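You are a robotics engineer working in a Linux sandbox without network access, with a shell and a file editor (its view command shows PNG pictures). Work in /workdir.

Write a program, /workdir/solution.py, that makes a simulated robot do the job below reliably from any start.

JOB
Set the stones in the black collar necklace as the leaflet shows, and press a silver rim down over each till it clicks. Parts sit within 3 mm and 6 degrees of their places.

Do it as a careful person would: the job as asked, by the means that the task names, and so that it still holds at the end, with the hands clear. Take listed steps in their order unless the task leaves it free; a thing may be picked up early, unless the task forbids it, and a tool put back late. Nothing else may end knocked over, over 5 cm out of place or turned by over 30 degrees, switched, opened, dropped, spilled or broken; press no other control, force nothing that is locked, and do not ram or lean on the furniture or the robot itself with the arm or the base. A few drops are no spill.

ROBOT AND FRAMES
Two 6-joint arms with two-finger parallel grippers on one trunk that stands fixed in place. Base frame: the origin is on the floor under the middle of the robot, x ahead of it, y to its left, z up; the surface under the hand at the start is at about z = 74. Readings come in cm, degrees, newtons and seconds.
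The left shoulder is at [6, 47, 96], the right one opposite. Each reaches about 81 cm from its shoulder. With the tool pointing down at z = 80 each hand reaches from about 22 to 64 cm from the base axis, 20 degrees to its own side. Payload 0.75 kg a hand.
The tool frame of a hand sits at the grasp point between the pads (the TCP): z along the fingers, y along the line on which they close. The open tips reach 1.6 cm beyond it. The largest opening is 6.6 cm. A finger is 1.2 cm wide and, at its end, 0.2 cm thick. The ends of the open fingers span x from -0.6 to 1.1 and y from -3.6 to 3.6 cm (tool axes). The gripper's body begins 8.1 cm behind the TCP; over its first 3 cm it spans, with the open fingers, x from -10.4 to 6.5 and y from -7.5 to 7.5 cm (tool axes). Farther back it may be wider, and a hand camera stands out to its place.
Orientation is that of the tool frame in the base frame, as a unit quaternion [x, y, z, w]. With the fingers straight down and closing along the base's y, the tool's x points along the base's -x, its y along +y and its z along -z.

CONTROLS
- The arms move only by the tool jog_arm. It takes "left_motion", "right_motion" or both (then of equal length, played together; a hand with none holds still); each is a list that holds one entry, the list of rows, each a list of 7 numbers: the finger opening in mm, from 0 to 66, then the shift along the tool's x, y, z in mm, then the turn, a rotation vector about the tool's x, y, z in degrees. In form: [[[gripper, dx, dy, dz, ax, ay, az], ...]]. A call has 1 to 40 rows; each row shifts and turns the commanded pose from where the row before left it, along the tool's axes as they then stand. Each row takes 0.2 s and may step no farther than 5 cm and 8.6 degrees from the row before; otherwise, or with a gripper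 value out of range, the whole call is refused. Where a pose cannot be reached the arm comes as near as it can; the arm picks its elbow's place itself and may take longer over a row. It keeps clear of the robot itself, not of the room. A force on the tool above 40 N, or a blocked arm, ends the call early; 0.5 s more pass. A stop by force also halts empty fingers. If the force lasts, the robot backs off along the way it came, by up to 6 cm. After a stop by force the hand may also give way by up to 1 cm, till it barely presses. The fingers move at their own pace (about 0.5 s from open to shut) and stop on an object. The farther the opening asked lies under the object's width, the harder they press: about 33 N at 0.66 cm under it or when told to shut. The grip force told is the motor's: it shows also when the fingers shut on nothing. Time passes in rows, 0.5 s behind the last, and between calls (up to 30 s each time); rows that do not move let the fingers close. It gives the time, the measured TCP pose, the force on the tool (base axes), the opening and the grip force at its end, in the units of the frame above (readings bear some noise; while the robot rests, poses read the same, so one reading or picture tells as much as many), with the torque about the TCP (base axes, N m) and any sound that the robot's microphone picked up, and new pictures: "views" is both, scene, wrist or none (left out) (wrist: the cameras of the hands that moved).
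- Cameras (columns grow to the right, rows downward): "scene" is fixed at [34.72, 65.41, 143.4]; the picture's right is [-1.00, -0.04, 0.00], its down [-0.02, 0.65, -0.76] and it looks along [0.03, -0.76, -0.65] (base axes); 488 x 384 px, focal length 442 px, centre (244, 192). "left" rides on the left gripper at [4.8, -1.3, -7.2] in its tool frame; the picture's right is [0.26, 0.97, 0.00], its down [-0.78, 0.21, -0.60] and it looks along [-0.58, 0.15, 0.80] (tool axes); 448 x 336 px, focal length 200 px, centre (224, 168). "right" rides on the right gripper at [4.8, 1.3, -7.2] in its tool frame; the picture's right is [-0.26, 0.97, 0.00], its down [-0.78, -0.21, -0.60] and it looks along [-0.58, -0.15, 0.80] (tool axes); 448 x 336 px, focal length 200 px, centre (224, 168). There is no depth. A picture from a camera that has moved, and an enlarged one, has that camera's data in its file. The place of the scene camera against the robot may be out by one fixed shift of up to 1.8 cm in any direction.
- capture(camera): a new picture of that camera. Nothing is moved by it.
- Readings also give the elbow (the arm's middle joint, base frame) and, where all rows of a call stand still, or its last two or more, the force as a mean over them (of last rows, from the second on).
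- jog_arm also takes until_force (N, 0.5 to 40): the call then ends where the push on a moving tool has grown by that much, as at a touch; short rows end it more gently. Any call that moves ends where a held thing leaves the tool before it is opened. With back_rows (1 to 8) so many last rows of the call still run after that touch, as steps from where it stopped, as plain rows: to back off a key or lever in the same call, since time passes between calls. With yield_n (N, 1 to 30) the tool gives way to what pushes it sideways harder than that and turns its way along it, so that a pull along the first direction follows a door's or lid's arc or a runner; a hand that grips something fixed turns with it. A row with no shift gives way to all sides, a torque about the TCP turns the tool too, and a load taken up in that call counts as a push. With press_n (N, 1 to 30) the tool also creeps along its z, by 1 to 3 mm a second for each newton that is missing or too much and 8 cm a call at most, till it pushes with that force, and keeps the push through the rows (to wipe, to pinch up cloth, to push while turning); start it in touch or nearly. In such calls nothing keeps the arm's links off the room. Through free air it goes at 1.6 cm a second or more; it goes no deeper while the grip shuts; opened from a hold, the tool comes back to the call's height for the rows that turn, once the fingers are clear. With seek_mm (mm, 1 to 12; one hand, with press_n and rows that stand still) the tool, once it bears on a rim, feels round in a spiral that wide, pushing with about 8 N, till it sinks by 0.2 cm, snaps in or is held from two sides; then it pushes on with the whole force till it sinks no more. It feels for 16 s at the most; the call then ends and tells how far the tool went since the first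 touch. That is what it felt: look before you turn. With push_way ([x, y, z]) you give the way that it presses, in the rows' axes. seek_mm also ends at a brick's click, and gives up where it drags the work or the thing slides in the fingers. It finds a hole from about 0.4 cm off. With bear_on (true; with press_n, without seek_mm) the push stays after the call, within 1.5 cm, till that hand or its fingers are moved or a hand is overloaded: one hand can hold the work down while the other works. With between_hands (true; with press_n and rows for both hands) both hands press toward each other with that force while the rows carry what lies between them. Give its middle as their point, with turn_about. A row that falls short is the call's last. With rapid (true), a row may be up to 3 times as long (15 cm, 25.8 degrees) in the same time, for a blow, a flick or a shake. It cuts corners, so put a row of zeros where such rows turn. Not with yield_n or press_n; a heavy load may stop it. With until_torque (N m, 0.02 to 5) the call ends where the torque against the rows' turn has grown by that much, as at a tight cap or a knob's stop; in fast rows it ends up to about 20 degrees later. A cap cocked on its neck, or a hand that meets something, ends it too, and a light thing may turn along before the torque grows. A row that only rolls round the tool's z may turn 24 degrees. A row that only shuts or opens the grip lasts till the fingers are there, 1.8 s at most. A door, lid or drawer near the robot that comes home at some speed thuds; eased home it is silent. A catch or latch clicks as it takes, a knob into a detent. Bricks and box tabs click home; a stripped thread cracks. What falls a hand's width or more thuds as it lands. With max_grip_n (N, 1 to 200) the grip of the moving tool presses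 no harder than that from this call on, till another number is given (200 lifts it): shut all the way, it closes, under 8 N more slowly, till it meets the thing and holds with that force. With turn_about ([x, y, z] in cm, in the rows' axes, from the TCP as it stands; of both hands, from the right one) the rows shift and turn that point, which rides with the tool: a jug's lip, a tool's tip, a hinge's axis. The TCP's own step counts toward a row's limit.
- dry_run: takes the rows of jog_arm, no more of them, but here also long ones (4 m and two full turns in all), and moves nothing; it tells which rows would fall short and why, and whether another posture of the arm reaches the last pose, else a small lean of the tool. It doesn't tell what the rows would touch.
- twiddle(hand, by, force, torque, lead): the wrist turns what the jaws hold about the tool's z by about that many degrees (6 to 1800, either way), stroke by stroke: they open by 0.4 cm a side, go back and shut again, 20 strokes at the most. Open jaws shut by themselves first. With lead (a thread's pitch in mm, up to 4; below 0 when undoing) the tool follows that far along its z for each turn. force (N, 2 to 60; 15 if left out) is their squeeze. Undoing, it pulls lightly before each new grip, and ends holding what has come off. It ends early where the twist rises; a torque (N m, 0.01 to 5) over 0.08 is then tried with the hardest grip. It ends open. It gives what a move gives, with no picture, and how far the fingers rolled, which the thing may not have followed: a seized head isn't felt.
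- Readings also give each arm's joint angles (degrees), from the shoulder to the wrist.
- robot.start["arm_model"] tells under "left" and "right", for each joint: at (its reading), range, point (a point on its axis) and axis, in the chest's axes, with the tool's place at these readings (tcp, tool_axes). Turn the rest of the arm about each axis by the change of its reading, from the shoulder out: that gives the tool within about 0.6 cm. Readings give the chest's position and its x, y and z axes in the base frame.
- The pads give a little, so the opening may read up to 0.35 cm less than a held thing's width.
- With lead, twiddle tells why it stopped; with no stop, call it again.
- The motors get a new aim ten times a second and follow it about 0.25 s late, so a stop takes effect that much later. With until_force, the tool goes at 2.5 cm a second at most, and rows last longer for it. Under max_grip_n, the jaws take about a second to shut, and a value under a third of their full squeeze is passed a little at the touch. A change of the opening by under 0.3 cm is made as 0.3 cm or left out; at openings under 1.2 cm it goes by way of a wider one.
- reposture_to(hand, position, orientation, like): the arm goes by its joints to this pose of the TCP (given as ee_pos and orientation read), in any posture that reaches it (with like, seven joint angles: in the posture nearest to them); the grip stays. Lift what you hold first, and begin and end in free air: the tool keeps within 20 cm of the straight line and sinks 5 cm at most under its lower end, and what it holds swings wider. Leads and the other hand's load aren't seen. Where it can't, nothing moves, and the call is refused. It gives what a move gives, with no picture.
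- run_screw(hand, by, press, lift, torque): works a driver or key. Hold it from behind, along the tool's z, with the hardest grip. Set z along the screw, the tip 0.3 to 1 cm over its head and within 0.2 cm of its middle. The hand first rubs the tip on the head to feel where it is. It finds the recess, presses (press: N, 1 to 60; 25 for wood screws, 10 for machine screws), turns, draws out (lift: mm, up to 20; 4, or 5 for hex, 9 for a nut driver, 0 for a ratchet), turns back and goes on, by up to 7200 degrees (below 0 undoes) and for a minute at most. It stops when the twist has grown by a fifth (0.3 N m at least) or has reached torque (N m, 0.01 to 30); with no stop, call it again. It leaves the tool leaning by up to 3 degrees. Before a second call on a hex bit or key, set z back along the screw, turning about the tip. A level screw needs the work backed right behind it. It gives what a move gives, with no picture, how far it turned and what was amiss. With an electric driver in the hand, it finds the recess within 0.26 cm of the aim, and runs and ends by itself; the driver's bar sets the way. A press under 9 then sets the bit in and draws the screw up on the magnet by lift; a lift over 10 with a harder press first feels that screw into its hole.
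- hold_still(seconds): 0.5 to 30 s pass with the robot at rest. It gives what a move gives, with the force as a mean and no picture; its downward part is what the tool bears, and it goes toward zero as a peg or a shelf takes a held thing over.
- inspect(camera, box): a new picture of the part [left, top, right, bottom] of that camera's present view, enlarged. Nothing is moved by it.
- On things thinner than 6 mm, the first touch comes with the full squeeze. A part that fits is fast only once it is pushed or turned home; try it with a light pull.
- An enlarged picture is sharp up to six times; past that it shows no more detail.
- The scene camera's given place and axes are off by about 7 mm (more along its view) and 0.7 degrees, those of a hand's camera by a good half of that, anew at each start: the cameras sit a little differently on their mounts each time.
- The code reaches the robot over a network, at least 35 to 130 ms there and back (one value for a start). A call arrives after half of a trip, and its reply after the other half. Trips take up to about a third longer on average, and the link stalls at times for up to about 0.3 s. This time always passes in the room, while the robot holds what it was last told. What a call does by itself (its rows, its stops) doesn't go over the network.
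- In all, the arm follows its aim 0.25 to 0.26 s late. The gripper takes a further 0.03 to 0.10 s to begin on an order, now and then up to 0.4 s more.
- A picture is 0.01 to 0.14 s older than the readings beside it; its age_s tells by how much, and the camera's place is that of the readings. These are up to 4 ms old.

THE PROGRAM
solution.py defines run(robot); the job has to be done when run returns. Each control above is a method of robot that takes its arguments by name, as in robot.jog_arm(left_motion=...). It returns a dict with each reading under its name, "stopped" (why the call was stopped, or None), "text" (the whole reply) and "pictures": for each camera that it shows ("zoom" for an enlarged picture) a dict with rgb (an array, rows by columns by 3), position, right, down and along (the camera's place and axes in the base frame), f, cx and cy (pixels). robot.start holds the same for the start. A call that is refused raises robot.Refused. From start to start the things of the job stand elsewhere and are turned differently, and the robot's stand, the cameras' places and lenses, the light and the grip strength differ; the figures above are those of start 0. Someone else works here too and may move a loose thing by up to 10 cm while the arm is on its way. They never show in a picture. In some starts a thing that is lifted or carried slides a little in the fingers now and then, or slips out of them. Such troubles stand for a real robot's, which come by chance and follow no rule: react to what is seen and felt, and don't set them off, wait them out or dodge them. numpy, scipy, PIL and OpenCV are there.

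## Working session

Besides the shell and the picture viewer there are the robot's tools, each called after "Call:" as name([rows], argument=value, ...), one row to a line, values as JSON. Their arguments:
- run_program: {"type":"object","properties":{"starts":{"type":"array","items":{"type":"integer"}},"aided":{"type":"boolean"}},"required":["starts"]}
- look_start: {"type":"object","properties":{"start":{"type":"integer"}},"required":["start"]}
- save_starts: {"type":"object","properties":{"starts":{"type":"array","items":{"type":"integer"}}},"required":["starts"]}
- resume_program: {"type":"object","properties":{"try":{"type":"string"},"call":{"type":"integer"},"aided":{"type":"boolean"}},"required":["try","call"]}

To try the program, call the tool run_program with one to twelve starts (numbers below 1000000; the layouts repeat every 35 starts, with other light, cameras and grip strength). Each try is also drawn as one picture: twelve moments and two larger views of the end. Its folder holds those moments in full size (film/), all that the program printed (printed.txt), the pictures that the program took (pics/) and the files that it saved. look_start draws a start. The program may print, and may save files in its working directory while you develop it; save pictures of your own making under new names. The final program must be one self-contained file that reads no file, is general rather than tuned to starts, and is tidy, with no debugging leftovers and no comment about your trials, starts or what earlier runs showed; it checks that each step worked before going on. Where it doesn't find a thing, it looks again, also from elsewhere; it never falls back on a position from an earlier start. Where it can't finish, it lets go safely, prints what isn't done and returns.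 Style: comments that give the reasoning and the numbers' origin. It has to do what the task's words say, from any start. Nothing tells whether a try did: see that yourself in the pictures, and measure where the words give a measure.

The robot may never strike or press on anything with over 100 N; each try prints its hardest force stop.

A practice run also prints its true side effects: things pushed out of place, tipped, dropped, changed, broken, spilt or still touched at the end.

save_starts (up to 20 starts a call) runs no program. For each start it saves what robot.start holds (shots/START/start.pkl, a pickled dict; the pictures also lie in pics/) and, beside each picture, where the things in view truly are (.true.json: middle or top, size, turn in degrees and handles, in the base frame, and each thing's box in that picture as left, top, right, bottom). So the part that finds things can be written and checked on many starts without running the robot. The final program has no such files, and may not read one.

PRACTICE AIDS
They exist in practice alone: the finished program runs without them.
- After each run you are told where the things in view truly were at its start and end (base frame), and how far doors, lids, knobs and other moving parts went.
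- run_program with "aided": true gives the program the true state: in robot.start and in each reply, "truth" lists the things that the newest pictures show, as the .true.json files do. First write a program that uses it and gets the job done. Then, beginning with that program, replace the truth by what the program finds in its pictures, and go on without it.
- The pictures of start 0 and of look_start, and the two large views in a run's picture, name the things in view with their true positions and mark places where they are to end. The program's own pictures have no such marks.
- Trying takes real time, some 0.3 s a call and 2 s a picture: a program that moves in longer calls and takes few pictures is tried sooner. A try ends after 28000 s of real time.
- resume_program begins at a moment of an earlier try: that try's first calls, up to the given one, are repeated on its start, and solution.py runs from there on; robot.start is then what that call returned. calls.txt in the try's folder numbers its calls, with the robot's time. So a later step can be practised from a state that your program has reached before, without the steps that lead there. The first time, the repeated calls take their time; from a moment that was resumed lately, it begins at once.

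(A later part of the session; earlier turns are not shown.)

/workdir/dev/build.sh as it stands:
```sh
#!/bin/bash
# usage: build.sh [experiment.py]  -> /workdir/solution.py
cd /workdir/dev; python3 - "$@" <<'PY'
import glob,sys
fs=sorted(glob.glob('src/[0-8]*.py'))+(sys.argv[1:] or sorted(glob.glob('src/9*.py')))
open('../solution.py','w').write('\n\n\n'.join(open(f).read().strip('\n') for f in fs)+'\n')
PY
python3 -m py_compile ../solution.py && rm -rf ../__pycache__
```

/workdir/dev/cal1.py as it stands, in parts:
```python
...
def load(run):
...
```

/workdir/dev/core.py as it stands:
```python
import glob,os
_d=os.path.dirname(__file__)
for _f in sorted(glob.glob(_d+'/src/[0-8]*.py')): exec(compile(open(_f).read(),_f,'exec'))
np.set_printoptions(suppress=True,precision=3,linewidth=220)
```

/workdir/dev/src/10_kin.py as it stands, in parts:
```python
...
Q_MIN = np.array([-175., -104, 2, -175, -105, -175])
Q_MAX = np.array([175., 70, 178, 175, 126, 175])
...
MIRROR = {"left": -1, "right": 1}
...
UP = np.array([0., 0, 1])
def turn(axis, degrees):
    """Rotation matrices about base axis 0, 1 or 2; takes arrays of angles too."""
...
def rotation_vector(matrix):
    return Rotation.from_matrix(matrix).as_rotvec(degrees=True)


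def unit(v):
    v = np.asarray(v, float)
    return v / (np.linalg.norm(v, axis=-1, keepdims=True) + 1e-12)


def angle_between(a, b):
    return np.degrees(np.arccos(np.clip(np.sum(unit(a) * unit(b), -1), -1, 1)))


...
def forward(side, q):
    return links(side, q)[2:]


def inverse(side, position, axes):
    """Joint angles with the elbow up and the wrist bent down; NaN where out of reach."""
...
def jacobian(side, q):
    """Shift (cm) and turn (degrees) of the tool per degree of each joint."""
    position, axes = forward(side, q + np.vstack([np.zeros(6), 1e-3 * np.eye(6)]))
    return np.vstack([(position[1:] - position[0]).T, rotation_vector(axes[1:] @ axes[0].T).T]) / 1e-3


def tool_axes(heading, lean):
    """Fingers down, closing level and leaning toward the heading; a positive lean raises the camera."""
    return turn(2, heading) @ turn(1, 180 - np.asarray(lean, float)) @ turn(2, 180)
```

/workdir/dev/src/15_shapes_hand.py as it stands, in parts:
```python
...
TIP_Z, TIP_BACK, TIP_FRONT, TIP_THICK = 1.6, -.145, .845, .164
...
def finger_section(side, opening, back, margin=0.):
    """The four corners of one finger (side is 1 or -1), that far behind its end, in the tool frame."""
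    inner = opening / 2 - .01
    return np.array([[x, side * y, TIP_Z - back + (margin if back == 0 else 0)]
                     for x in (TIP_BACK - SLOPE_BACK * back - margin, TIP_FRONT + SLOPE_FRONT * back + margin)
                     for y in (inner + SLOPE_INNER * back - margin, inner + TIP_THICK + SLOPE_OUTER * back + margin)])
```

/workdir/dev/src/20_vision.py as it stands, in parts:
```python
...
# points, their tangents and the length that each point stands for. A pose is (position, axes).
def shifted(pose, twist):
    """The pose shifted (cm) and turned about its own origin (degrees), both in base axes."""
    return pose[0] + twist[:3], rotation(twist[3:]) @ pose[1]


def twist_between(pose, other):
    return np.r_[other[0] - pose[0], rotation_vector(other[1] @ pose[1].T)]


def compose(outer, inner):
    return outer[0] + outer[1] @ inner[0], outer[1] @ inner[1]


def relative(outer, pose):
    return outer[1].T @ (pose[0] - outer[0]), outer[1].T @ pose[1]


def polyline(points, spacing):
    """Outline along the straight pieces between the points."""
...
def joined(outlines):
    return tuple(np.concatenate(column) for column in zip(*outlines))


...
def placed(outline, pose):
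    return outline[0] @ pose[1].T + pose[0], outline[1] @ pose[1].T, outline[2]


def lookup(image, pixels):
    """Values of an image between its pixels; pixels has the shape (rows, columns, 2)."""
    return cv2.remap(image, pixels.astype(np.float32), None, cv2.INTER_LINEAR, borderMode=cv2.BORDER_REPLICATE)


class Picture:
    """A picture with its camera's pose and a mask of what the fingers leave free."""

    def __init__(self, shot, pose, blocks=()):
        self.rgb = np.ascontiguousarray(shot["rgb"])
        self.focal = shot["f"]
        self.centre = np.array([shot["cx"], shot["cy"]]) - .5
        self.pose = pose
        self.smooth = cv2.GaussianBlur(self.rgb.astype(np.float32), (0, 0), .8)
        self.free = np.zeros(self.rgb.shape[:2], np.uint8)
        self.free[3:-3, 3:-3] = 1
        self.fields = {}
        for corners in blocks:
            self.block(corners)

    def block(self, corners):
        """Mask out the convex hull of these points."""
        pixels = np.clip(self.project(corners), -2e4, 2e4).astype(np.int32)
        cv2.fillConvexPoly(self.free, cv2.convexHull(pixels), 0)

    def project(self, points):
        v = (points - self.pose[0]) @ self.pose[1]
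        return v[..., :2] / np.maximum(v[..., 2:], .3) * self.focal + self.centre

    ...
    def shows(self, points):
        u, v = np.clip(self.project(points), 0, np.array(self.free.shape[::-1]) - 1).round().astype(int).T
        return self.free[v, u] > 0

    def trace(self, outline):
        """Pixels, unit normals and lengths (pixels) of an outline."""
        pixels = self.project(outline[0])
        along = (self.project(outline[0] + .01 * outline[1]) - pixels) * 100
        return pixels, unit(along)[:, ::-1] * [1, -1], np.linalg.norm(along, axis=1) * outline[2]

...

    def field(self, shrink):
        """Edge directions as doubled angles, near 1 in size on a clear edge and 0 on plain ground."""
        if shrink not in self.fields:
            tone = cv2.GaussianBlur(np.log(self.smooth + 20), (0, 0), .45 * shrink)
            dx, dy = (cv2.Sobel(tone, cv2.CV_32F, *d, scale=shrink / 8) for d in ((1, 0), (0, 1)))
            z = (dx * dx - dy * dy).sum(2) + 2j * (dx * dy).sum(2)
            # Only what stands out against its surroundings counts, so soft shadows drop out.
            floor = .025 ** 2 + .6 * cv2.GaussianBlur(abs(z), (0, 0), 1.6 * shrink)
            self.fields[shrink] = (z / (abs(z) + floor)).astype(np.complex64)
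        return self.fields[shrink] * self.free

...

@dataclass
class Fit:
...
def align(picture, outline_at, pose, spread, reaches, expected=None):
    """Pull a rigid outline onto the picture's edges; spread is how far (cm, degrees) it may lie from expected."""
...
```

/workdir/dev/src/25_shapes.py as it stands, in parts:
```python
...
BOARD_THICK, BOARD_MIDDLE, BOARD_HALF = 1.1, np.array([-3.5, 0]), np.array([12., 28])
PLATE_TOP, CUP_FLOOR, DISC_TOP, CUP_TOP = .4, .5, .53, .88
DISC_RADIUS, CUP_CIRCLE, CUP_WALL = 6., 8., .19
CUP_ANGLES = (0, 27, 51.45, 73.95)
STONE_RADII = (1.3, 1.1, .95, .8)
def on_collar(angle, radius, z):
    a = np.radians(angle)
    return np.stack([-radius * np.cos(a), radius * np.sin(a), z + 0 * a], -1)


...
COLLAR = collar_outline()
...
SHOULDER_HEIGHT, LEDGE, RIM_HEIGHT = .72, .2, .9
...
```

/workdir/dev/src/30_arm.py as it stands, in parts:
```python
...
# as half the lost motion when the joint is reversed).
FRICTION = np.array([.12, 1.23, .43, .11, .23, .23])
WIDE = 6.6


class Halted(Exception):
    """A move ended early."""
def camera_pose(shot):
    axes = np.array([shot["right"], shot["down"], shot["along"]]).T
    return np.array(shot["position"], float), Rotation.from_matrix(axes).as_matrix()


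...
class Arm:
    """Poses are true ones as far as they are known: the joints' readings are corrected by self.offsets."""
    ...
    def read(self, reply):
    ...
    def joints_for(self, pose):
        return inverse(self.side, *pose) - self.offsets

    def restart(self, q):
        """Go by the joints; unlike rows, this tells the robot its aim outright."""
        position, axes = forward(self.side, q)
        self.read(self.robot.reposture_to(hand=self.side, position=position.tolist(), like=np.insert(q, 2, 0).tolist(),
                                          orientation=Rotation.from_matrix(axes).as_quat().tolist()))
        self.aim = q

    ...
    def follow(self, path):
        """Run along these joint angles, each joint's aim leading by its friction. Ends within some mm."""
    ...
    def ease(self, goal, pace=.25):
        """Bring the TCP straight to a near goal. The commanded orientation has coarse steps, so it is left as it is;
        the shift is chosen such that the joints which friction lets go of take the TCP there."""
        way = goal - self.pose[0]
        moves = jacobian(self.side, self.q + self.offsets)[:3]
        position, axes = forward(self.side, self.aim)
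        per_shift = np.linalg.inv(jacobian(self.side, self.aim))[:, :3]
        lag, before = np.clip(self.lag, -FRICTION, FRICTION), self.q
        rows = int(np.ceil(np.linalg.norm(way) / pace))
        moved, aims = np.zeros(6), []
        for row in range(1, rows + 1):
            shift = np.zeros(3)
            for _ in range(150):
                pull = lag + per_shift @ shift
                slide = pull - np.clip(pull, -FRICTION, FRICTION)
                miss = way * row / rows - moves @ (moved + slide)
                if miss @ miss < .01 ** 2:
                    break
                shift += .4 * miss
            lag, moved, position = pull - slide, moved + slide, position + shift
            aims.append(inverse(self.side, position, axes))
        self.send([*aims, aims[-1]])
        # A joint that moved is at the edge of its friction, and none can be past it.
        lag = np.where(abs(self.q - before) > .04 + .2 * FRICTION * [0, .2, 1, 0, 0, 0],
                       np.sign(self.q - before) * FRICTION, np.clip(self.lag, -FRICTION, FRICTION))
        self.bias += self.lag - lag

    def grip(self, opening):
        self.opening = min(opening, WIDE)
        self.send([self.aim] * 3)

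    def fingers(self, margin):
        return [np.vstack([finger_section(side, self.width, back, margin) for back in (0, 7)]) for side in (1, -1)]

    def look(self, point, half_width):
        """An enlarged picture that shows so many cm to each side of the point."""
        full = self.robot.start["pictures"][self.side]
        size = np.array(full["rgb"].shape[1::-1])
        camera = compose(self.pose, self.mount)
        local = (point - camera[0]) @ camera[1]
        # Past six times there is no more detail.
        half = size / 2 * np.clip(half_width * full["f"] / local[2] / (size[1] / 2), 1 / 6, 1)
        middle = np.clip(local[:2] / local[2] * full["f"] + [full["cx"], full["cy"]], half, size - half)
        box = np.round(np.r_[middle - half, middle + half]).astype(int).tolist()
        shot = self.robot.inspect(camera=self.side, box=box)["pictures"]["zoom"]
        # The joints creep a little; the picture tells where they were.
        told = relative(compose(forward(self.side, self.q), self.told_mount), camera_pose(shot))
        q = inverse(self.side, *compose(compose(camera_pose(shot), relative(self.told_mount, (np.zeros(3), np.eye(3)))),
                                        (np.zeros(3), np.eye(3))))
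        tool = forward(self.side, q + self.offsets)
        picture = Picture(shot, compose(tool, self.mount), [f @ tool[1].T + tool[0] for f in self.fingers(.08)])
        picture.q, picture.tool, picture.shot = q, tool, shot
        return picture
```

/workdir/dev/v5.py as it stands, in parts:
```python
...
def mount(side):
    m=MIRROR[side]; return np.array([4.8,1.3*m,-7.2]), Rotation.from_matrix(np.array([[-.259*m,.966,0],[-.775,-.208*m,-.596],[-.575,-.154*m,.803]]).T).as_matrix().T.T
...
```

```bash
cd /workdir/dev
python3 - <<'EOF'
import re
s=open('src/20_vision.py').read()
a=s.index('    def field(self, shrink):'); b=s.index('@dataclass')
s=s[:a]+'''    def field(self, cell):
        """Edge directions as doubled angles on a grid of so many pixels: near 1 in size on a clear edge."""
        if cell not in self.fields:
            tone = cv2.GaussianBlur(np.log(self.smooth + 20), (0, 0), .6 * cell)
            dx, dy = (cv2.Sobel(tone, cv2.CV_32F, *d, scale=cell / 8)[::cell, ::cell] for d in ((1, 0), (0, 1)))
            doubled = np.dstack([(dx * dx - dy * dy).sum(2), 2 * (dx * dy).sum(2)])
            size = np.linalg.norm(doubled, axis=2)
            # Only what stands out against its surroundings counts, so soft shadows drop out.
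            self.fields[cell] = doubled / (size + .025 ** 2 + .6 * cv2.GaussianBlur(size, (0, 0), 2))[..., None]
        return self.fields[cell] * self.free[::cell, ::cell, None]

    def scores(self, outlines, reach, cell):
        """For each outline a map of the edge length that it covers when shifted by up to reach pixels."""
        n, field = int(np.ceil(reach / cell)), self.field(cell)
        limit = np.array(field.shape[1::-1]) + n
        field = np.pad(field, ((2 * n, 2 * n), (2 * n, 2 * n), (0, 0)))
        for outline in outlines:
            pixels, normals, lengths = self.trace(outline)
            cells = np.round(pixels / cell).astype(int)
            near = ((cells >= -n) & (cells < limit)).all(1)
            if not near.any():
                yield np.zeros((2 * n + 1, 2 * n + 1))
                continue
            cells, (x, y) = cells[near], normals[near].T
            low, high = cells.min(0), cells.max(0) + 1
            template = np.zeros((*(high - low)[::-1], 2), np.float32)
            np.add.at(template, tuple((cells - low).T[::-1]), np.c_[x * x - y * y, 2 * x * y] * lengths[near, None])
            yield cv2.matchTemplate(field[low[1] + n:high[1] + 3 * n, low[0] + n:high[0] + 3 * n], template, cv2.TM_CCORR)

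    def slide(self, outline_at, poses, reach, cell):
        """Each pose shifted across the view, by up to reach cm, to where it fits best: (score, pose), best first."""
        found = []
        maps = self.scores([outline_at(pose) for pose in poses], reach * self.scale(poses[0][0]), cell)
        for (position, axes), scores in zip(poses, maps):
            shift = (np.array(cv2.minMaxLoc(scores)[3]) - len(scores) // 2) * cell
            found.append((scores.max(), (position + self.pose[1][:, :2] @ shift / self.scale(position), axes)))
        return sorted(found, key=lambda entry: -entry[0])

    def levelled(self, middle, half_width, scale):
        """The view round a point as if the camera looked straight down, with so many pixels to the cm there."""
        size, height = int(2 * half_width * scale), self.pose[0][2] - middle[2]
        axes = turn(0, 180)
        centre = size / 2 - (middle - self.pose[0]) @ axes[:, :2] * scale
        grid = np.stack(np.meshgrid(*[np.arange(size) + .5] * 2), -1)
        pixels = self.project(self.pose[0] + np.dstack([(grid - centre) / scale, np.full((size, size), height)]) @ axes.T)
        rgb = cv2.GaussianBlur(self.rgb, (0, 0), max(.4 * self.scale(middle) / scale, .1))
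        level = Picture(dict(rgb=lookup(rgb, pixels), f=scale * height, cx=centre[0], cy=centre[1]), (self.pose[0], axes))
        level.free = cv2.erode(lookup(self.free, pixels), np.ones((3, 3)))
        return level


'''+s[b:]
open('src/20_vision.py','w').write(s)
s=open('src/30_arm.py').read()
s=s.replace("[.12, 1.23, .43, .11, .23, .23]","[.15, 1.13, .46, .13, .24, .23]")
s=s.replace("self.bias += self.lag - lag","self.bias += .6 * (self.lag - lag)")
a=s.index('    def look(self')
s=s[:a]+'''    def look(self, point, half_height, margin=.08):
        """An enlarged picture that shows at least so many cm round the point, the fingers masked with that margin."""
        full = self.robot.start["pictures"][self.side]
        size = np.array(full["rgb"].shape[1::-1])
        local = relative(compose(self.pose, self.mount), (point, np.eye(3)))[0]
        # Past six times there is no more detail.
        half = size / 2 * np.clip(half_height * full["f"] / local[2] / (size[1] / 2), 1 / 6, 1)
        middle = np.clip(local[:2] / local[2] * full["f"] + [full["cx"], full["cy"]], half, size - half)
        box = np.round(np.r_[middle - half, middle + half]).astype(int).tolist()
        shot = self.robot.inspect(camera=self.side, box=box)["pictures"]["zoom"]
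        # The joints creep a little after a move; the camera's told pose says where they have got to.
        q = inverse(self.side, *compose(camera_pose(shot), relative(self.told_mount, ORIGIN)))
        tool = forward(self.side, q + self.offsets)
        picture = Picture(shot, compose(tool, self.mount))
        picture.q, picture.tool = q, tool
        if margin:
            for side in (1, -1):
                corners = np.vstack([finger_section(side, self.width, back, margin) for back in (0, 7)])
                picture.block(corners @ tool[1].T + tool[0])
        return picture

    def doubt(self, point):
        """Covariance of the pose in which a thing at that point is seen, from the play in the joints."""
        motion = jacobian(self.side, self.q)
        motion[:3] += np.cross(np.radians(motion[3:].T), point - self.pose[0]).T
        return motion @ np.diag(PLAY ** 2) @ motion.T + np.diag([.03 ** 2] * 3 + [.1 ** 2] * 3)
'''
s=s.replace('''    def fingers(self, margin):
        return [np.vstack([finger_section(side, self.width, back, margin) for back in (0, 7)]) for side in (1, -1)]

''','')
s=s.replace("WIDE = 6.6\n","# What the joints may lie off their corrected readings (degrees): the wrist has play that no reading shows.\nPLAY = np.array([.1, .1, .1, .4, .4, .4])\nWIDE = 6.6\n")
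open('src/30_arm.py','w').write(s)
s=open('src/20_vision.py').read()
s=s.replace('''def shifted(pose''','''ORIGIN = np.zeros(3), np.eye(3)


def shifted(pose''')
s=s.replace("def __init__(self, shot, pose, blocks=()):","def __init__(self, shot, pose):").replace('''        for corners in blocks:
            self.block(corners)
''','')
open('src/20_vision.py','w').write(s)
EOF
cat > src/35_room.py <<'EOF'
# ---------------------------------------------------------------- what stands where, and room for the hand
@dataclass(eq=False)
class Part:
    kind: Kind
    pose: tuple
    cup: object = None      # the cup that it sits in or on, once it is home
    failures: int = 0

    @property
    def axis(self):
        return self.pose[1][:, 2]

    @property
    def middle(self):
        return self.pose[0] + self.axis * self.kind.height / 2

    @property
    def tilt(self):
        return angle_between(self.axis, UP)


@dataclass(eq=False)
class Cup:
    size: int
    angle: float
    stone: Part = None
    rim: Part = None

    def pose(self, collar, z):
        return compose(collar, (on_collar(self.angle, CUP_CIRCLE, z), np.eye(3)))


def hand_points(opening):
    """Points on the fingers and on the low edges of the gripper's body, in the tool frame."""
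    points = []
    for side in (1, -1):
        for back in (0, .3, .6, 1, 1.5, 2.2, 3.2, 4.5, 6):
            inner_back, outer_back, inner_front, outer_front = finger_section(side, opening, back)
            points += [inner_back, inner_front, *np.linspace(outer_back, outer_front, 4)]
    points += [[x, y, -8.1] for x in (-10.4, 6.5) for y in np.linspace(-7.5, 7.5, 13)]
    return np.array(points + [[x, y, -16] for x in (-10.4, 9) for y in (-7.5, 7.5)])


def above(across, up):
    """Distance to a thing that reaches down to the table, from the distances to its side and to its top."""
    return np.where((across > 0) & (up > 0), np.hypot(across, up), np.maximum(across, up))


class Room:
    def __init__(self, collar):
        self.collar = collar
        self.parts = []
        self.cups = [Cup(size, angle) for size, a in enumerate(CUP_ANGLES) for angle in sorted({a, -a})]

    def local(self, points):
        return (points - self.collar[0]) @ self.collar[1]

    def beside_board(self, points):
        """Distance from the board's edge, below zero on the board."""
        return (abs(self.local(points)[..., :2] - BOARD_MIDDLE) - BOARD_HALF).max(-1)

    def ground(self, point):
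        return self.collar[0][2] - BOARD_THICK * (self.beside_board(point) > 0)

    def before_leaflet(self, points):
        """The leaflet rises from just behind the board and leans back by 28 degrees; a lamp stands to its left."""
        x, y, z = np.moveaxis(self.local(points), -1, 0)
        return BOARD_MIDDLE[0] + BOARD_HALF[0] + .5 + np.where(y < 24, .46 * (z + BOARD_THICK), 0) - x

    def posts(self, without=()):
        """Everything on the table and the board as upright cylinders: x, y, top and radius."""
        posts = [(*self.collar[0] + DISC_TOP * UP, 10)]
        posts += [(*cup.pose(self.collar, CUP_TOP)[0], STONE_RADII[cup.size] + CUP_WALL)
                  for cup in self.cups if cup not in without]
        for part in self.parts:
            if part in without:
                continue
            kind = part.kind
            if kind.hue and part.tilt < 10:
                posts += [(*part.pose[0] + SHOULDER_HEIGHT * UP, kind.radius),
                          (*part.pose[0] + kind.height * UP, kind.radius - LEDGE - .1)]
            else:
                hull = kind.hull(part.pose)
                posts.append((*part.middle[:2], hull[:, 2].max(), np.linalg.norm((hull - part.middle)[:, :2], axis=1).max()))
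        return np.array(posts)

    def gaps(self, points, without=()):
        """Distance of points from the nearest thing that stands up from the ground beside them."""
        gaps = self.before_leaflet(points)
        low = points[..., 2] < self.collar[0][2] + 5
        near, posts = points[low], self.posts(without)
        gap = above(np.linalg.norm(near[:, None, :2] - posts[:, :2], axis=2) - posts[:, 3], near[:, 2:] - posts[:, 2])
        gaps[low] = np.minimum(gaps[low], gap.min(1))
        return gaps

    def headroom(self, poses):
        """How far the open hand stays from the leaflet and above all that lies about."""
        points = poses[0][..., None, :] + CORNERS @ np.swapaxes(poses[1], -1, -2)
        return np.minimum(self.before_leaflet(points), points[..., 2] - self.collar[0][2] - TALLEST).min(-1)


TALLEST = 2.4   # cm over the board: a large rim on its edge beside it, or any part lying on it, is no higher
CORNERS = np.array([[x, y, z] for xs, width, z in (((-.2, .9), 3.6, TIP_Z), ((-10.4, 6.5), 7.5, -8.1), ((-10.4, 9), 7.5, -16))
                    for x in xs for y in (width, -width)])


def strain(q):
    """How awkward a posture is; infinite where the arm can't take it or follows its aim badly."""
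    _, shoulder, elbow, forearm, wrist, roll = np.moveaxis(q, -1, 0)
    with np.errstate(invalid="ignore"):
        # Nearly stretched, or with the wrist nearly straight, small steps of the hand need large ones of the joints.
        fine = (shoulder < 67) & (elbow > 34) & (elbow < 165) & (abs(forearm) < 100) & (wrist > 18) & (wrist < 120) \
            & (abs(roll) < 168)
    cost = (np.maximum(60 - elbow, 0) / 15) ** 2 + (np.maximum(35 - wrist, 0) / 12) ** 2 + (forearm / 70) ** 2 \
        + (np.maximum(abs(roll) - 150, 0) / 20) ** 2 + (np.maximum(elbow - 140, 0) / 15) ** 2
    return np.where(fine, cost, np.inf)


def effort(q, other):
    """About the seconds that the arm takes between two postures."""
    return (abs(q - other) * [1.5, 1.5, 1.5, 1, 1, 1]).max(-1) / 40


def route(arm, room, start, goal):
    """Joint angles along a free way on which the TCP goes straight if it can, or None."""
    q = np.linspace(start, goal, 21)
    position, axes = forward(arm.side, q + arm.offsets)
    line = np.linspace(position[0], position[-1], 21)
    need = min(room.headroom((position[[0, -1]], axes[[0, -1]])).min() - .3, 1)
    for share, rise in ((1, 0), (1, 2), (.5, 3), (0, 3), (.5, 6), (0, 6), (0, 10)):
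        way = position + share * (line - position) + rise * np.sin(np.linspace(0, np.pi, 21))[:, None] * UP
        path = arm.joints_for((way, axes))
        with np.errstate(invalid="ignore"):
            smooth = abs(np.diff(path, axis=0)).max() < 25 and path[:, 2].min() > min(start[2], goal[2], 32) - 1 \
                and (path > Q_MIN + 2).all() and (path < Q_MAX - 2).all() and path[:, 4].min() > min(start[4], 12) - 1
        if smooth and room.headroom((way, axes)).min() > need:
            # Rows of at most 3.5 cm and 7.5 degrees.
            turns = np.linalg.norm(rotation_vector(np.swapaxes(axes[:-1], 1, 2) @ axes[1:]), axis=1)
            rows = np.r_[0, np.cumsum(np.maximum(np.linalg.norm(np.diff(way, axis=0), axis=1) / 3.5, turns / 7.5) + 1e-6)]
            at = np.linspace(0, rows[-1], int(np.ceil(rows[-1])) + 1)[1:]
            return np.stack([np.interp(at, rows, column) for column in path.T], 1)
    return None


def travel(arm, room, pose):
    """Through free air to a pose; where there is no direct way, by way of the arm drawn in."""
    goal = arm.joints_for(pose)
    path = route(arm, room, arm.q, goal)
    if path is None:
        drawn_in = np.r_[(arm.q[0] + goal[0]) / 2, 5, 105, 0, 60, (arm.q[5] + goal[5]) / 2]
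        legs = [route(arm, room, a, b) for a, b in ((arm.q, drawn_in), (drawn_in, goal))]
        if any(leg is None for leg in legs):
            raise Halted("no free way")
        path = np.vstack(legs)
    arm.follow(path)


# In the hand camera's picture, this ray (column 224, row 70) passes well over the fingertips.
CLEAR_RAY = unit([0, -.49, 1])


def views(arm, room, point, distance, headroom=1.):
    """Postures from which the camera sees a point at that distance: joints, tool poses, sight lines and strain."""
    heading, lean = (grid.ravel() for grid in np.meshgrid(np.arange(0, 360, 12), np.arange(-54, 43, 6)))
    axes = tool_axes(heading, lean)
    sight = axes @ arm.mount[1] @ CLEAR_RAY
    position = point - distance * sight - axes @ arm.mount[0]
    q = arm.joints_for((position, axes))
    cost = np.where(room.headroom((position, axes)) > headroom, strain(q), np.inf)
    good = np.isfinite(cost)
    return q[good], list(zip(position[good], axes[good])), sight[good], cost[good]
EOF
cat > src/40_calibrate.py <<'EOF'
# ---------------------------------------------------------------- calibration
def finger_outline(opening):
    """The edges that the camera sees against the table: the fingers' ends and the two edges that run back."""
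    pieces = []
    for side in (1, -1):
        inner_back, _, inner_front, outer_front = finger_section(side, opening, 0)
        far = finger_section(side, opening, 2)
        pieces.append(polyline([far[0], inner_back, inner_front, outer_front, far[3]], .08))
    return joined(pieces)


def fit_mount(arm):
    """Correct the camera's place on the hand by where it sees the fingertips; says whether it found them."""
    tips = compose(arm.pose, (TIP_Z * UP, np.eye(3)))[0]
    picture = arm.look(tips, 3.6, margin=0)
    outline = finger_outline(arm.width)
    position, axes = picture.tool
    guesses = [(position + depth * picture.pose[1][:, 2], axes) for depth in (-.8, -.4, 0, .4, .8)]
    guess = picture.slide(lambda pose: placed(outline, pose), guesses, 1.3, 3)[0][1]
    fit = align(picture, lambda pose: placed(outline, pose), guess, [1, 1, 1, .4, .4, .4], (8, 5, 3, 2, 2))
    if fit.matched < .75 * fit.length or fit.length < 6:
        return False
    arm.mount = relative(fit.pose, picture.pose)
    return True


def collar_at(pose):
    return placed(COLLAR, pose)


def search_collar(picture, middle, reach, turns):
    """The collar in a picture, within reach of a point and turned by one of these angles, or None."""
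    level = picture.levelled(middle, reach + 11, 8)
    guesses = [(middle + height * UP, turn(2, angle)) for angle in turns for height in (-1, 0, 1)]
    scale = picture.scale(middle)
    fits = [align(picture, collar_at, guess, [1, 1, 1, 4, 4, 4], (.5 * scale, .4 * scale, .25 * scale, .15 * scale, 3, 2, 2))
            for _, guess in level.slide(collar_at, guesses, reach, 2)[:3]]
    best = max(fits, key=lambda fit: fit.matched)
    return best if best.matched > max(.6 * best.length, 20) else None


def calibrate(arms, room, sightings):
    """Find the joints' offsets and the collar's pose that explain all sightings (arm, picture, fit) best."""
    seen = []
    for arm, picture, fit, doubt in sightings:
        weights = np.linalg.cholesky(np.linalg.inv(np.linalg.inv(fit.information) + doubt)).T
        seen.append((arms.index(arm), picture.q, relative(picture.pose, fit.pose), weights))
    offsets = [arm.offsets for arm in arms]

    def misses(x):
        collar = x[:3], turn(2, x[3])
        # The task gives the table's height, and says that the wrist is out by degrees and the rest by less.
        out = [[(x[2] - TABLE_GUESS - BOARD_THICK) / .3], x[4:] / np.tile([1, 1, 1, 3, 3, 3], len(arms))]
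        for i, q, in_camera, weights in seen:
            camera = compose(forward(arms[i].side, q + x[4 + 6 * i:10 + 6 * i]), arms[i].mount)
            out.append(weights @ twist_between(compose(camera, in_camera), collar))
        return np.concatenate(out)

    first = np.r_[room.collar[0], rotation_vector(room.collar[1])[2], *offsets]
    x = least_squares(misses, first, loss="soft_l1", f_scale=2, max_nfev=12).x
    room.collar = x[:3], turn(2, x[3])
    for i, arm in enumerate(arms):
        arm.offsets = x[4 + 6 * i:10 + 6 * i]


TABLE_GUESS = 74.
EOF
cat > x12.py <<'EOF'
import pickle,time
np.set_printoptions(suppress=True,precision=2,linewidth=220)
OUT=open('out.txt','w',buffering=1); LOG=[]
def P(*a): print(*a,file=OUT)
def keep(tag,arm,pic,**k):
    LOG.append(dict(tag=tag,side=arm.side,shot=dict(rgb=pic.rgb,f=pic.focal,cx=pic.centre[0]+.5,cy=pic.centre[1]+.5),pose=pic.pose,free=np.packbits(pic.free),tool=pic.tool,q=pic.q,width=arm.width,**k))
def park(arm): return np.array([28,-42.*MIRROR[arm.side],97]),turn(1,180)
def setup(robot):
    arms=[Arm(robot,h) for h in MIRROR]; room=Room((np.array([56,0,75.1]),np.eye(3))); S=[]
    for a in arms:
        a.restart(inverse(a.side,*park(a))); a.grip(4.5); ok=fit_mount(a); P('mount',ok,twist_between(a.told_mount,a.mount))
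    for a in arms:
        used=[]
        for i,dist in enumerate((42,34,26,20,20,17)):
            pt=room.collar[0]+room.collar[1]@[-2,0,.5]
            q,poses,sight,cost=views(a,room,pt,dist,4)
            if not len(q): P('no view',dist); continue
            cost=cost+.2*effort(q,a.q)+(angle_between(sight,-UP)/(45 if i else 25))**2
            if used: cost=cost-np.min([np.linalg.norm((q-u)*[1,1,1,1,1,.3],axis=1) for u in used],0)/15
            k=cost.argmin(); travel(a,room,poses[k]); used.append(q[k]); t=time.process_time()
            pic=a.look(pt,11 if S else 24,.15)
            f=search_collar(pic,room.collar[0],4 if S else 22,np.arange(-6,7,3)+rotation_vector(room.collar[1])[2] if S else np.arange(0,360,5))
            if f is None: P('no collar'); keep('nocollar',a,pic); continue
            keep('collar',a,pic,fit=f.pose)
            P(a.side,dist,q[k].round(0),'%.0f/%.0f'%(f.matched,f.length),twist_between(room.collar,f.pose))
            if not S: room.collar=(f.pose[0],turn(2,rotation_vector(f.pose[1])[2]))
            S.append((a,pic,f,a.doubt(f.pose[0]))); calibrate(arms,room,S); P('   ',a.offsets,room.collar[0],'cpu %.1f'%(time.process_time()-t))
        travel(a,room,park(a))
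    return arms,room
def run(robot):
    arms,room=setup(robot); P('t',arms[1].reply['time'])
    for a in arms:
        m=MIRROR[a.side]
        for y in ((38,19,0) if m<0 else (-38,-19,0)):
            for x in (32,47,62):
                pt=np.array([x,y,75.]); q,poses,sight,cost=views(a,room,pt,32,4)
                cost=cost+.5*effort(q,a.q)+(angle_between(sight,-UP)/25)**2; k=cost.argmin(); travel(a,room,poses[k])
                keep('tile',a,a.look(pt,11,.15),pt=pt,collar=room.collar)
        travel(a,room,park(a))
    P('t',arms[1].reply['time'])
    pickle.dump(LOG,open('log.pkl','wb'))
EOF
./build.sh x12.py && cat > t1.py <<'EOF'
from core import *; import pickle
L=pickle.load(open('../runs/010_start12/log.pkl','rb'))
class R:
    start=L[0]['r']
    def inspect(s,camera,box): return {'pictures':{'zoom':s.pic}}
r=R()
for h in MIRROR:
    a=Arm(r,h); e=[e for e in L if e.get('what')=='finger' and e['side']==h and e['grip']==45][0]; a.read(e['reply']); r.pic=e['pic']; print(fit_mount(a),twist_between(a.told_mount,a.mount))
    room=Room((np.array([57,0,75.1]),np.eye(3)))
    e=[e for e in L if e.get('what')=='collar' and e['side']==h][0]; a.read(e['reply']); r.pic=e['pic']; pic=a.look(room.collar[0],5); f=search_collar(pic,room.collar[0],4,range(-6,7,3)); print(f.pose[0],f.matched,f.length)
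    calibrate([a],room,[(a,pic,f,a.doubt(f.pose[0]))]); print(a.offsets,room.collar[0])
    a.q=inverse(h,np.array([28,-42.*MIRROR[h],97]),turn(1,180))
    for d in (42,34,26,20,17):
        q,poses,s,c=views(a,room,room.collar[0],d,4); print(d,len(q),sum(route(a,room,a.q,x) is None for x in q))
EOF
python3 t1.py
```

```text
True [ 0.668  0.042 -0.43   0.119 -0.021 -0.23 ]
[57.518 -0.394 75.192] 46.54208269618643 55.88178277825492
[ 0.003 -0.145 -0.044  3.206  0.504  0.578] [56.458 -1.093 75.083]
42 67 0
34 71 0
26 67 0
20 54 0
17 19 0
True [-0.417 -0.306 -0.025 -0.233  0.092  0.288]
[56.452  0.741 74.982] 40.20134470451469 47.847718299356366
[ 0.    -0.292 -0.06   0.453  1.304 -0.528] [56.189  0.343 75.057]
42 76 0
34 81 0
26 76 0
20 71 0
17 24 0
```

Call:
run_program(starts=[12,1,21,31,0,24])

```text
start 12: the program ran to its end; ended at 138 s after 72 calls; force stops 0; side effects: none; picture: runs/016_start12/film.png
truly, at the start (base frame, cm): large purple stone middle [55.2, 15.7, 75.8], turned 96.0 degrees; medium teal stone middle [42.0, -7.9, 75.7], turned 142.0 degrees; medium teal stone middle [60.0, 12.3, 75.7], turned 25.0 degrees; small red stone middle [63.5, 16.3, 75.7], turned 10.0 degrees; small red stone middle [28.4, 13.6, 74.6], turned 108.0 degrees; tiny blue stone middle [39.3, 8.3, 74.5], turned -61.0 degrees; tiny blue stone middle [42.6, 32.6, 74.5], turned -79.0 degrees; large silver rim middle [44.2, -20.3, 75.5], turned 27.0 degrees; medium silver rim middle [47.7, -28.5, 75.3], turned -8.0 degrees; medium silver rim middle [63.3, -23.3, 75.5], turned -70.0 degrees; small silver rim middle [36.0, -15.2, 74.4], turned 0.0 degrees; small silver rim middle [40.9, 3.5, 75.2], turned -128.0 degrees; tiny silver rim middle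 [45.8, -14.6, 75.5], turned -157.0 degrees; tiny silver rim middle [39.0, -3.6, 74.4], turned -133.0 degrees; black collar necklace middle [55.2, 0.0, 75.5], turned -90.0 degrees; medium yellow stone middle [46.0, 18.8, 75.7], turned -90.0 degrees
truly, at the end (base frame, cm): large purple stone middle [55.2, 15.7, 75.8], turned 96.0 degrees; medium teal stone middle [42.0, -7.9, 75.7], turned 142.0 degrees; medium teal stone middle [60.0, 12.3, 75.7], turned 25.0 degrees; small red stone middle [63.5, 16.3, 75.7], turned 10.0 degrees; small red stone middle [28.4, 13.6, 74.6], turned 108.0 degrees; tiny blue stone middle [39.3, 8.3, 74.5], turned -61.0 degrees; tiny blue stone middle [42.6, 32.6, 74.5], turned -79.0 degrees; large silver rim middle [44.2, -20.3, 75.5], turned 27.0 degrees; medium silver rim middle [47.7, -28.5, 75.3], turned -8.0 degrees; medium silver rim middle [63.3, -23.3, 75.5], turned -70.0 degrees; small silver rim middle [36.0, -15.2, 74.4], turned 0.0 degrees; small silver rim middle [40.9, 3.5, 75.2], turned -128.0 degrees; tiny silver rim middle [45.8, -14.6, 75.5], turned -157.0 degrees; tiny silver rim middle [39.0, -3.6, 74.4], turned -133.0 degrees; medium yellow stone middle [46.0, 18.8, 75.7], turned -90.0 degrees; small green stone middle [59.0, 24.1, 75.7], turned -90.0 degrees

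start 1: the program ran to its end; ended at 130 s after 72 calls; force stops 0; side effects: none; picture: runs/016_start1/film.png
truly, at the start (base frame, cm): large purple stone middle [43.9, 20.9, 74.7], turned 19.0 degrees; medium teal stone middle [40.8, -5.1, 75.2], turned -27.0 degrees; medium teal stone middle [55.9, 19.8, 74.6], turned -113.0 degrees; small red stone middle [41.7, 4.3, 75.7], turned -115.0 degrees; small red stone middle [40.4, -14.5, 75.0], turned -90.0 degrees; tiny blue stone middle [43.2, 26.0, 74.5], turned -178.0 degrees; tiny blue stone middle [35.0, 8.0, 74.5], turned -102.0 degrees; large silver rim middle [35.7, -33.1, 74.4], turned 173.0 degrees; medium silver rim middle [60.5, -34.7, 75.5], turned 19.0 degrees; medium silver rim middle [59.7, 3.5, 75.5], turned -170.0 degrees; small silver rim middle [47.3, -46.2, 74.4], turned -58.0 degrees; small silver rim middle [48.9, -38.7, 75.1], turned -14.0 degrees; tiny silver rim middle [64.2, -25.1, 75.5], turned 12.0 degrees; tiny silver rim middle [44.7, -25.3, 75.5], turned -17.0 degrees; black collar necklace middle [55.2, -10.0, 75.5], turned -90.0 degrees; collar stone board middle [53.5, -10.0, 74.8], turned -90.0 degrees
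truly, at the end (base frame, cm): large purple stone middle [43.9, 20.9, 74.7], turned 19.0 degrees; medium teal stone middle [40.8, -5.1, 75.2], turned -27.0 degrees; medium teal stone middle [55.9, 19.8, 74.6], turned -113.0 degrees; small red stone middle [41.7, 4.3, 75.7], turned -115.0 degrees; small red stone middle [40.4, -14.5, 75.0], turned -90.0 degrees; tiny blue stone middle [43.2, 26.0, 74.5], turned -178.0 degrees; tiny blue stone middle [35.0, 8.0, 74.5], turned -102.0 degrees; large silver rim middle [35.7, -33.1, 74.4], turned 173.0 degrees; medium silver rim middle [60.5, -34.7, 75.5], turned 19.0 degrees; medium silver rim middle [59.7, 3.5, 75.5], turned -170.0 degrees; small silver rim middle [47.3, -46.2, 74.4], turned -58.0 degrees; small silver rim middle [48.9, -38.7, 75.1], turned -14.0 degrees; tiny silver rim middle [64.2, -25.1, 75.5], turned 12.0 degrees; tiny silver rim middle [44.7, -25.3, 75.5], turned -17.0 degrees; medium yellow stone middle [46.0, 8.8, 75.7], turned -90.0 degrees

start 21: the program ran to its end; ended at 129 s after 72 calls; force stops 0; side effects: none; picture: runs/016_start21/film.png
truly, at the start (base frame, cm): large purple stone middle [63.5, 18.8, 75.8], turned 145.0 degrees; medium teal stone middle [53.2, 18.7, 75.7], turned 63.0 degrees; medium teal stone middle [64.5, 25.2, 75.7], turned 60.0 degrees; small red stone middle [47.6, 29.3, 74.9], turned 5.0 degrees; small red stone middle [43.6, 25.2, 75.7], turned 154.0 degrees; tiny blue stone middle [54.9, 23.4, 75.6], turned 165.0 degrees; tiny blue stone middle [30.0, 18.7, 74.5], turned 131.0 degrees; large silver rim middle [45.6, -36.7, 74.4], turned 78.0 degrees; medium silver rim middle [60.5, -23.6, 75.5], turned -25.0 degrees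; medium silver rim middle [62.9, -14.0, 75.5], turned 44.0 degrees; small silver rim middle [36.5, -22.2, 74.4], turned -1.0 degrees; small silver rim middle [42.2, 12.0, 75.5], turned -7.0 degrees; tiny silver rim middle [41.9, 0.7, 75.5], turned -34.0 degrees; tiny silver rim middle [31.8, -29.1, 74.4], turned 23.0 degrees; black collar necklace middle [55.2, 0.0, 75.5], turned -90.0 degrees; medium yellow stone middle [46.0, 18.8, 75.7], turned -90.0 degrees
truly, at the end (base frame, cm): large purple stone middle [63.5, 18.8, 75.8], turned 145.0 degrees; medium teal stone middle [53.2, 18.7, 75.7], turned 63.0 degrees; medium teal stone middle [64.5, 25.2, 75.7], turned 60.0 degrees; small red stone middle [47.6, 29.3, 74.9], turned 5.0 degrees; small red stone middle [43.6, 25.2, 75.7], turned 154.0 degrees; tiny blue stone middle [54.9, 23.4, 75.6], turned 165.0 degrees; tiny blue stone middle [30.0, 18.7, 74.5], turned 131.0 degrees; large silver rim middle [45.6, -36.7, 74.4], turned 78.0 degrees; medium silver rim middle [60.5, -23.6, 75.5], turned -25.0 degrees; medium silver rim middle [62.9, -14.0, 75.5], turned 44.0 degrees; small silver rim middle [36.5, -22.2, 74.4], turned -1.0 degrees; small silver rim middle [42.2, 12.0, 75.5], turned -7.0 degrees; tiny silver rim middle [41.9, 0.7, 75.5], turned -34.0 degrees; tiny silver rim middle [31.8, -29.1, 74.4], turned 23.0 degrees; medium yellow stone middle [46.0, 18.8, 75.7], turned -90.0 degrees; small green stone middle [59.0, 24.1, 75.7], turned -90.0 degrees

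start 31: the program ran to its end; ended at 132 s after 72 calls; force stops 0; side effects: none; picture: runs/016_start31/film.png
truly, at the start (base frame, cm): large purple stone middle [47.1, 23.4, 75.8], turned -27.0 degrees; medium teal stone middle [27.1, 13.9, 74.6], turned 131.0 degrees; medium teal stone middle [28.7, 25.8, 74.6], turned -121.0 degrees; small red stone middle [35.8, -2.4, 75.1], turned -107.0 degrees; small red stone middle [27.7, -8.8, 74.6], turned 96.0 degrees; tiny blue stone middle [59.1, -12.2, 75.6], turned -165.0 degrees; tiny blue stone middle [44.4, 35.4, 74.5], turned -38.0 degrees; large silver rim middle [27.8, -27.7, 74.4], turned -153.0 degrees; medium silver rim middle [51.1, -38.6, 74.4], turned 147.0 degrees; medium silver rim middle [58.9, 13.5, 75.5], turned 161.0 degrees; small silver rim middle [30.7, -13.3, 74.4], turned 73.0 degrees; small silver rim middle [50.2, -31.7, 74.4], turned 17.0 degrees; tiny silver rim middle [43.4, -30.4, 74.4], turned 47.0 degrees; tiny silver rim middle [37.3, -17.9, 75.5], turned -114.0 degrees; medium yellow stone middle [41.0, 18.8, 75.7], turned -90.0 degrees; small green stone middle [54.0, 24.1, 75.7], turned -90.0 degrees
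truly, at the end (base frame, cm): large purple stone middle [47.1, 23.4, 75.8], turned -27.0 degrees; medium teal stone middle [27.1, 13.9, 74.6], turned 131.0 degrees; medium teal stone middle [28.7, 25.8, 74.6], turned -121.0 degrees; small red stone middle [35.8, -2.4, 75.1], turned -107.0 degrees; small red stone middle [27.7, -8.8, 74.6], turned 96.0 degrees; tiny blue stone middle [59.1, -12.2, 75.6], turned -165.0 degrees; tiny blue stone middle [44.4, 35.4, 74.5], turned -38.0 degrees; large silver rim middle [27.8, -27.7, 74.4], turned -153.0 degrees; medium silver rim middle [51.1, -38.6, 74.4], turned 147.0 degrees; medium silver rim middle [58.9, 13.5, 75.5], turned 161.0 degrees; small silver rim middle [30.7, -13.3, 74.4], turned 73.0 degrees; small silver rim middle [50.2, -31.7, 74.4], turned 17.0 degrees; tiny silver rim middle [43.4, -30.4, 74.4], turned 47.0 degrees; tiny silver rim middle [37.3, -17.9, 75.5], turned -114.0 degrees; medium yellow stone middle [41.0, 18.8, 75.7], turned -90.0 degrees; small green stone middle [54.0, 24.1, 75.7], turned -90.0 degrees

start 0: the program ran to its end; ended at 128 s after 72 calls; force stops 0; side effects: none; picture: runs/016_start0/film.png
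truly, at the start (base frame, cm): large purple stone middle [42.0, 20.6, 74.7], turned 83.0 degrees; medium teal stone middle [32.9, 2.9, 74.6], turned -73.0 degrees; medium teal stone middle [64.9, -24.2, 75.7], turned 17.0 degrees; small red stone middle [47.4, 26.3, 74.6], turned -172.0 degrees; small red stone middle [40.7, -22.1, 75.0], turned 139.0 degrees; tiny blue stone middle [52.6, 25.5, 74.5], turned 6.0 degrees; tiny blue stone middle [29.8, 8.6, 74.5], turned 100.0 degrees; large silver rim middle [40.3, -34.5, 75.1], turned -95.0 degrees; medium silver rim middle [41.1, -28.0, 75.3], turned -100.0 degrees; medium silver rim middle [59.1, -35.3, 75.5], turned -142.0 degrees; small silver rim middle [59.9, -42.8, 74.4], turned -79.0 degrees; small silver rim middle [40.9, -2.7, 75.2], turned 159.0 degrees; tiny silver rim middle [46.4, -34.1, 75.5], turned -32.0 degrees; tiny silver rim middle [32.4, -37.8, 74.4], turned -161.0 degrees; medium yellow stone middle [46.0, 8.8, 75.7], turned -90.0 degrees; small green stone middle [59.0, 14.1, 75.7], turned -90.0 degrees
truly, at the end (base frame, cm): large purple stone middle [42.0, 20.6, 74.7], turned 83.0 degrees; medium teal stone middle [32.9, 2.9, 74.6], turned -73.0 degrees; medium teal stone middle [64.9, -24.2, 75.7], turned 17.0 degrees; small red stone middle [47.4, 26.3, 74.6], turned -172.0 degrees; small red stone middle [40.7, -22.1, 75.0], turned 139.0 degrees; tiny blue stone middle [52.6, 25.5, 74.5], turned 6.0 degrees; tiny blue stone middle [29.8, 8.6, 74.5], turned 100.0 degrees; large silver rim middle [40.3, -34.5, 75.1], turned -95.0 degrees; medium silver rim middle [41.1, -28.0, 75.3], turned -100.0 degrees; medium silver rim middle [59.1, -35.3, 75.5], turned -142.0 degrees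; small silver rim middle [59.9, -42.8, 74.4], turned -79.0 degrees; small silver rim middle [40.9, -2.7, 75.2], turned 159.0 degrees; tiny silver rim middle [46.4, -34.1, 75.5], turned -32.0 degrees; tiny silver rim middle [32.4, -37.8, 74.4], turned -161.0 degrees; medium yellow stone middle [46.0, 8.8, 75.7], turned -90.0 degrees

start 24: the program ran to its end; ended at 135 s after 72 calls; force stops 0; side effects: none; picture: runs/016_start24/film.png
truly, at the start (base frame, cm): large purple stone middle [54.3, 25.4, 75.8], turned -32.0 degrees; medium teal stone middle [28.6, 13.0, 74.6], turned 33.0 degrees; medium teal stone middle [35.7, 6.7, 74.6], turned -71.0 degrees; small red stone middle [64.5, 24.5, 75.7], turned 64.0 degrees; small red stone middle [51.3, 13.9, 75.7], turned 24.0 degrees; tiny blue stone middle [38.7, 19.7, 74.8], turned 90.0 degrees; tiny blue stone middle [34.1, 16.2, 74.5], turned 89.0 degrees; large silver rim middle [40.8, -21.6, 75.2], turned 13.0 degrees; medium silver rim middle [43.6, 9.8, 75.5], turned -134.0 degrees; medium silver rim middle [61.9, -15.7, 75.5], turned 16.0 degrees; small silver rim middle [48.3, -25.2, 75.5], turned 167.0 degrees; small silver rim middle [32.9, -5.8, 74.4], turned -22.0 degrees; tiny silver rim middle [39.0, -7.9, 74.4], turned -89.0 degrees; tiny silver rim middle [38.4, -16.0, 74.4], turned -98.0 degrees; medium yellow stone middle [46.0, 18.8, 75.7], turned -90.0 degrees; black collar necklace middle [55.2, 0.0, 75.5], turned -90.0 degrees
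truly, at the end (base frame, cm): large purple stone middle [54.3, 25.4, 75.8], turned -32.0 degrees; medium teal stone middle [28.6, 13.0, 74.6], turned 33.0 degrees; medium teal stone middle [35.7, 6.7, 74.6], turned -71.0 degrees; small red stone middle [64.5, 24.5, 75.7], turned 64.0 degrees; small red stone middle [51.3, 13.9, 75.7], turned 24.0 degrees; tiny blue stone middle [38.7, 19.7, 74.8], turned 90.0 degrees; tiny blue stone middle [34.1, 16.2, 74.5], turned 89.0 degrees; large silver rim middle [40.8, -21.6, 75.2], turned 13.0 degrees; medium silver rim middle [43.6, 9.8, 75.5], turned -134.0 degrees; small silver rim middle [48.3, -25.2, 75.5], turned 167.0 degrees; small silver rim middle [32.9, -5.8, 74.4], turned -22.0 degrees; tiny silver rim middle [39.0, -7.9, 74.4], turned -89.0 degrees; tiny silver rim middle [38.4, -16.0, 74.4], turned -98.0 degrees; medium yellow stone middle [46.0, 18.8, 75.7], turned -90.0 degrees; small green stone middle [59.0, 24.1, 75.7], turned -90.0 degrees
```

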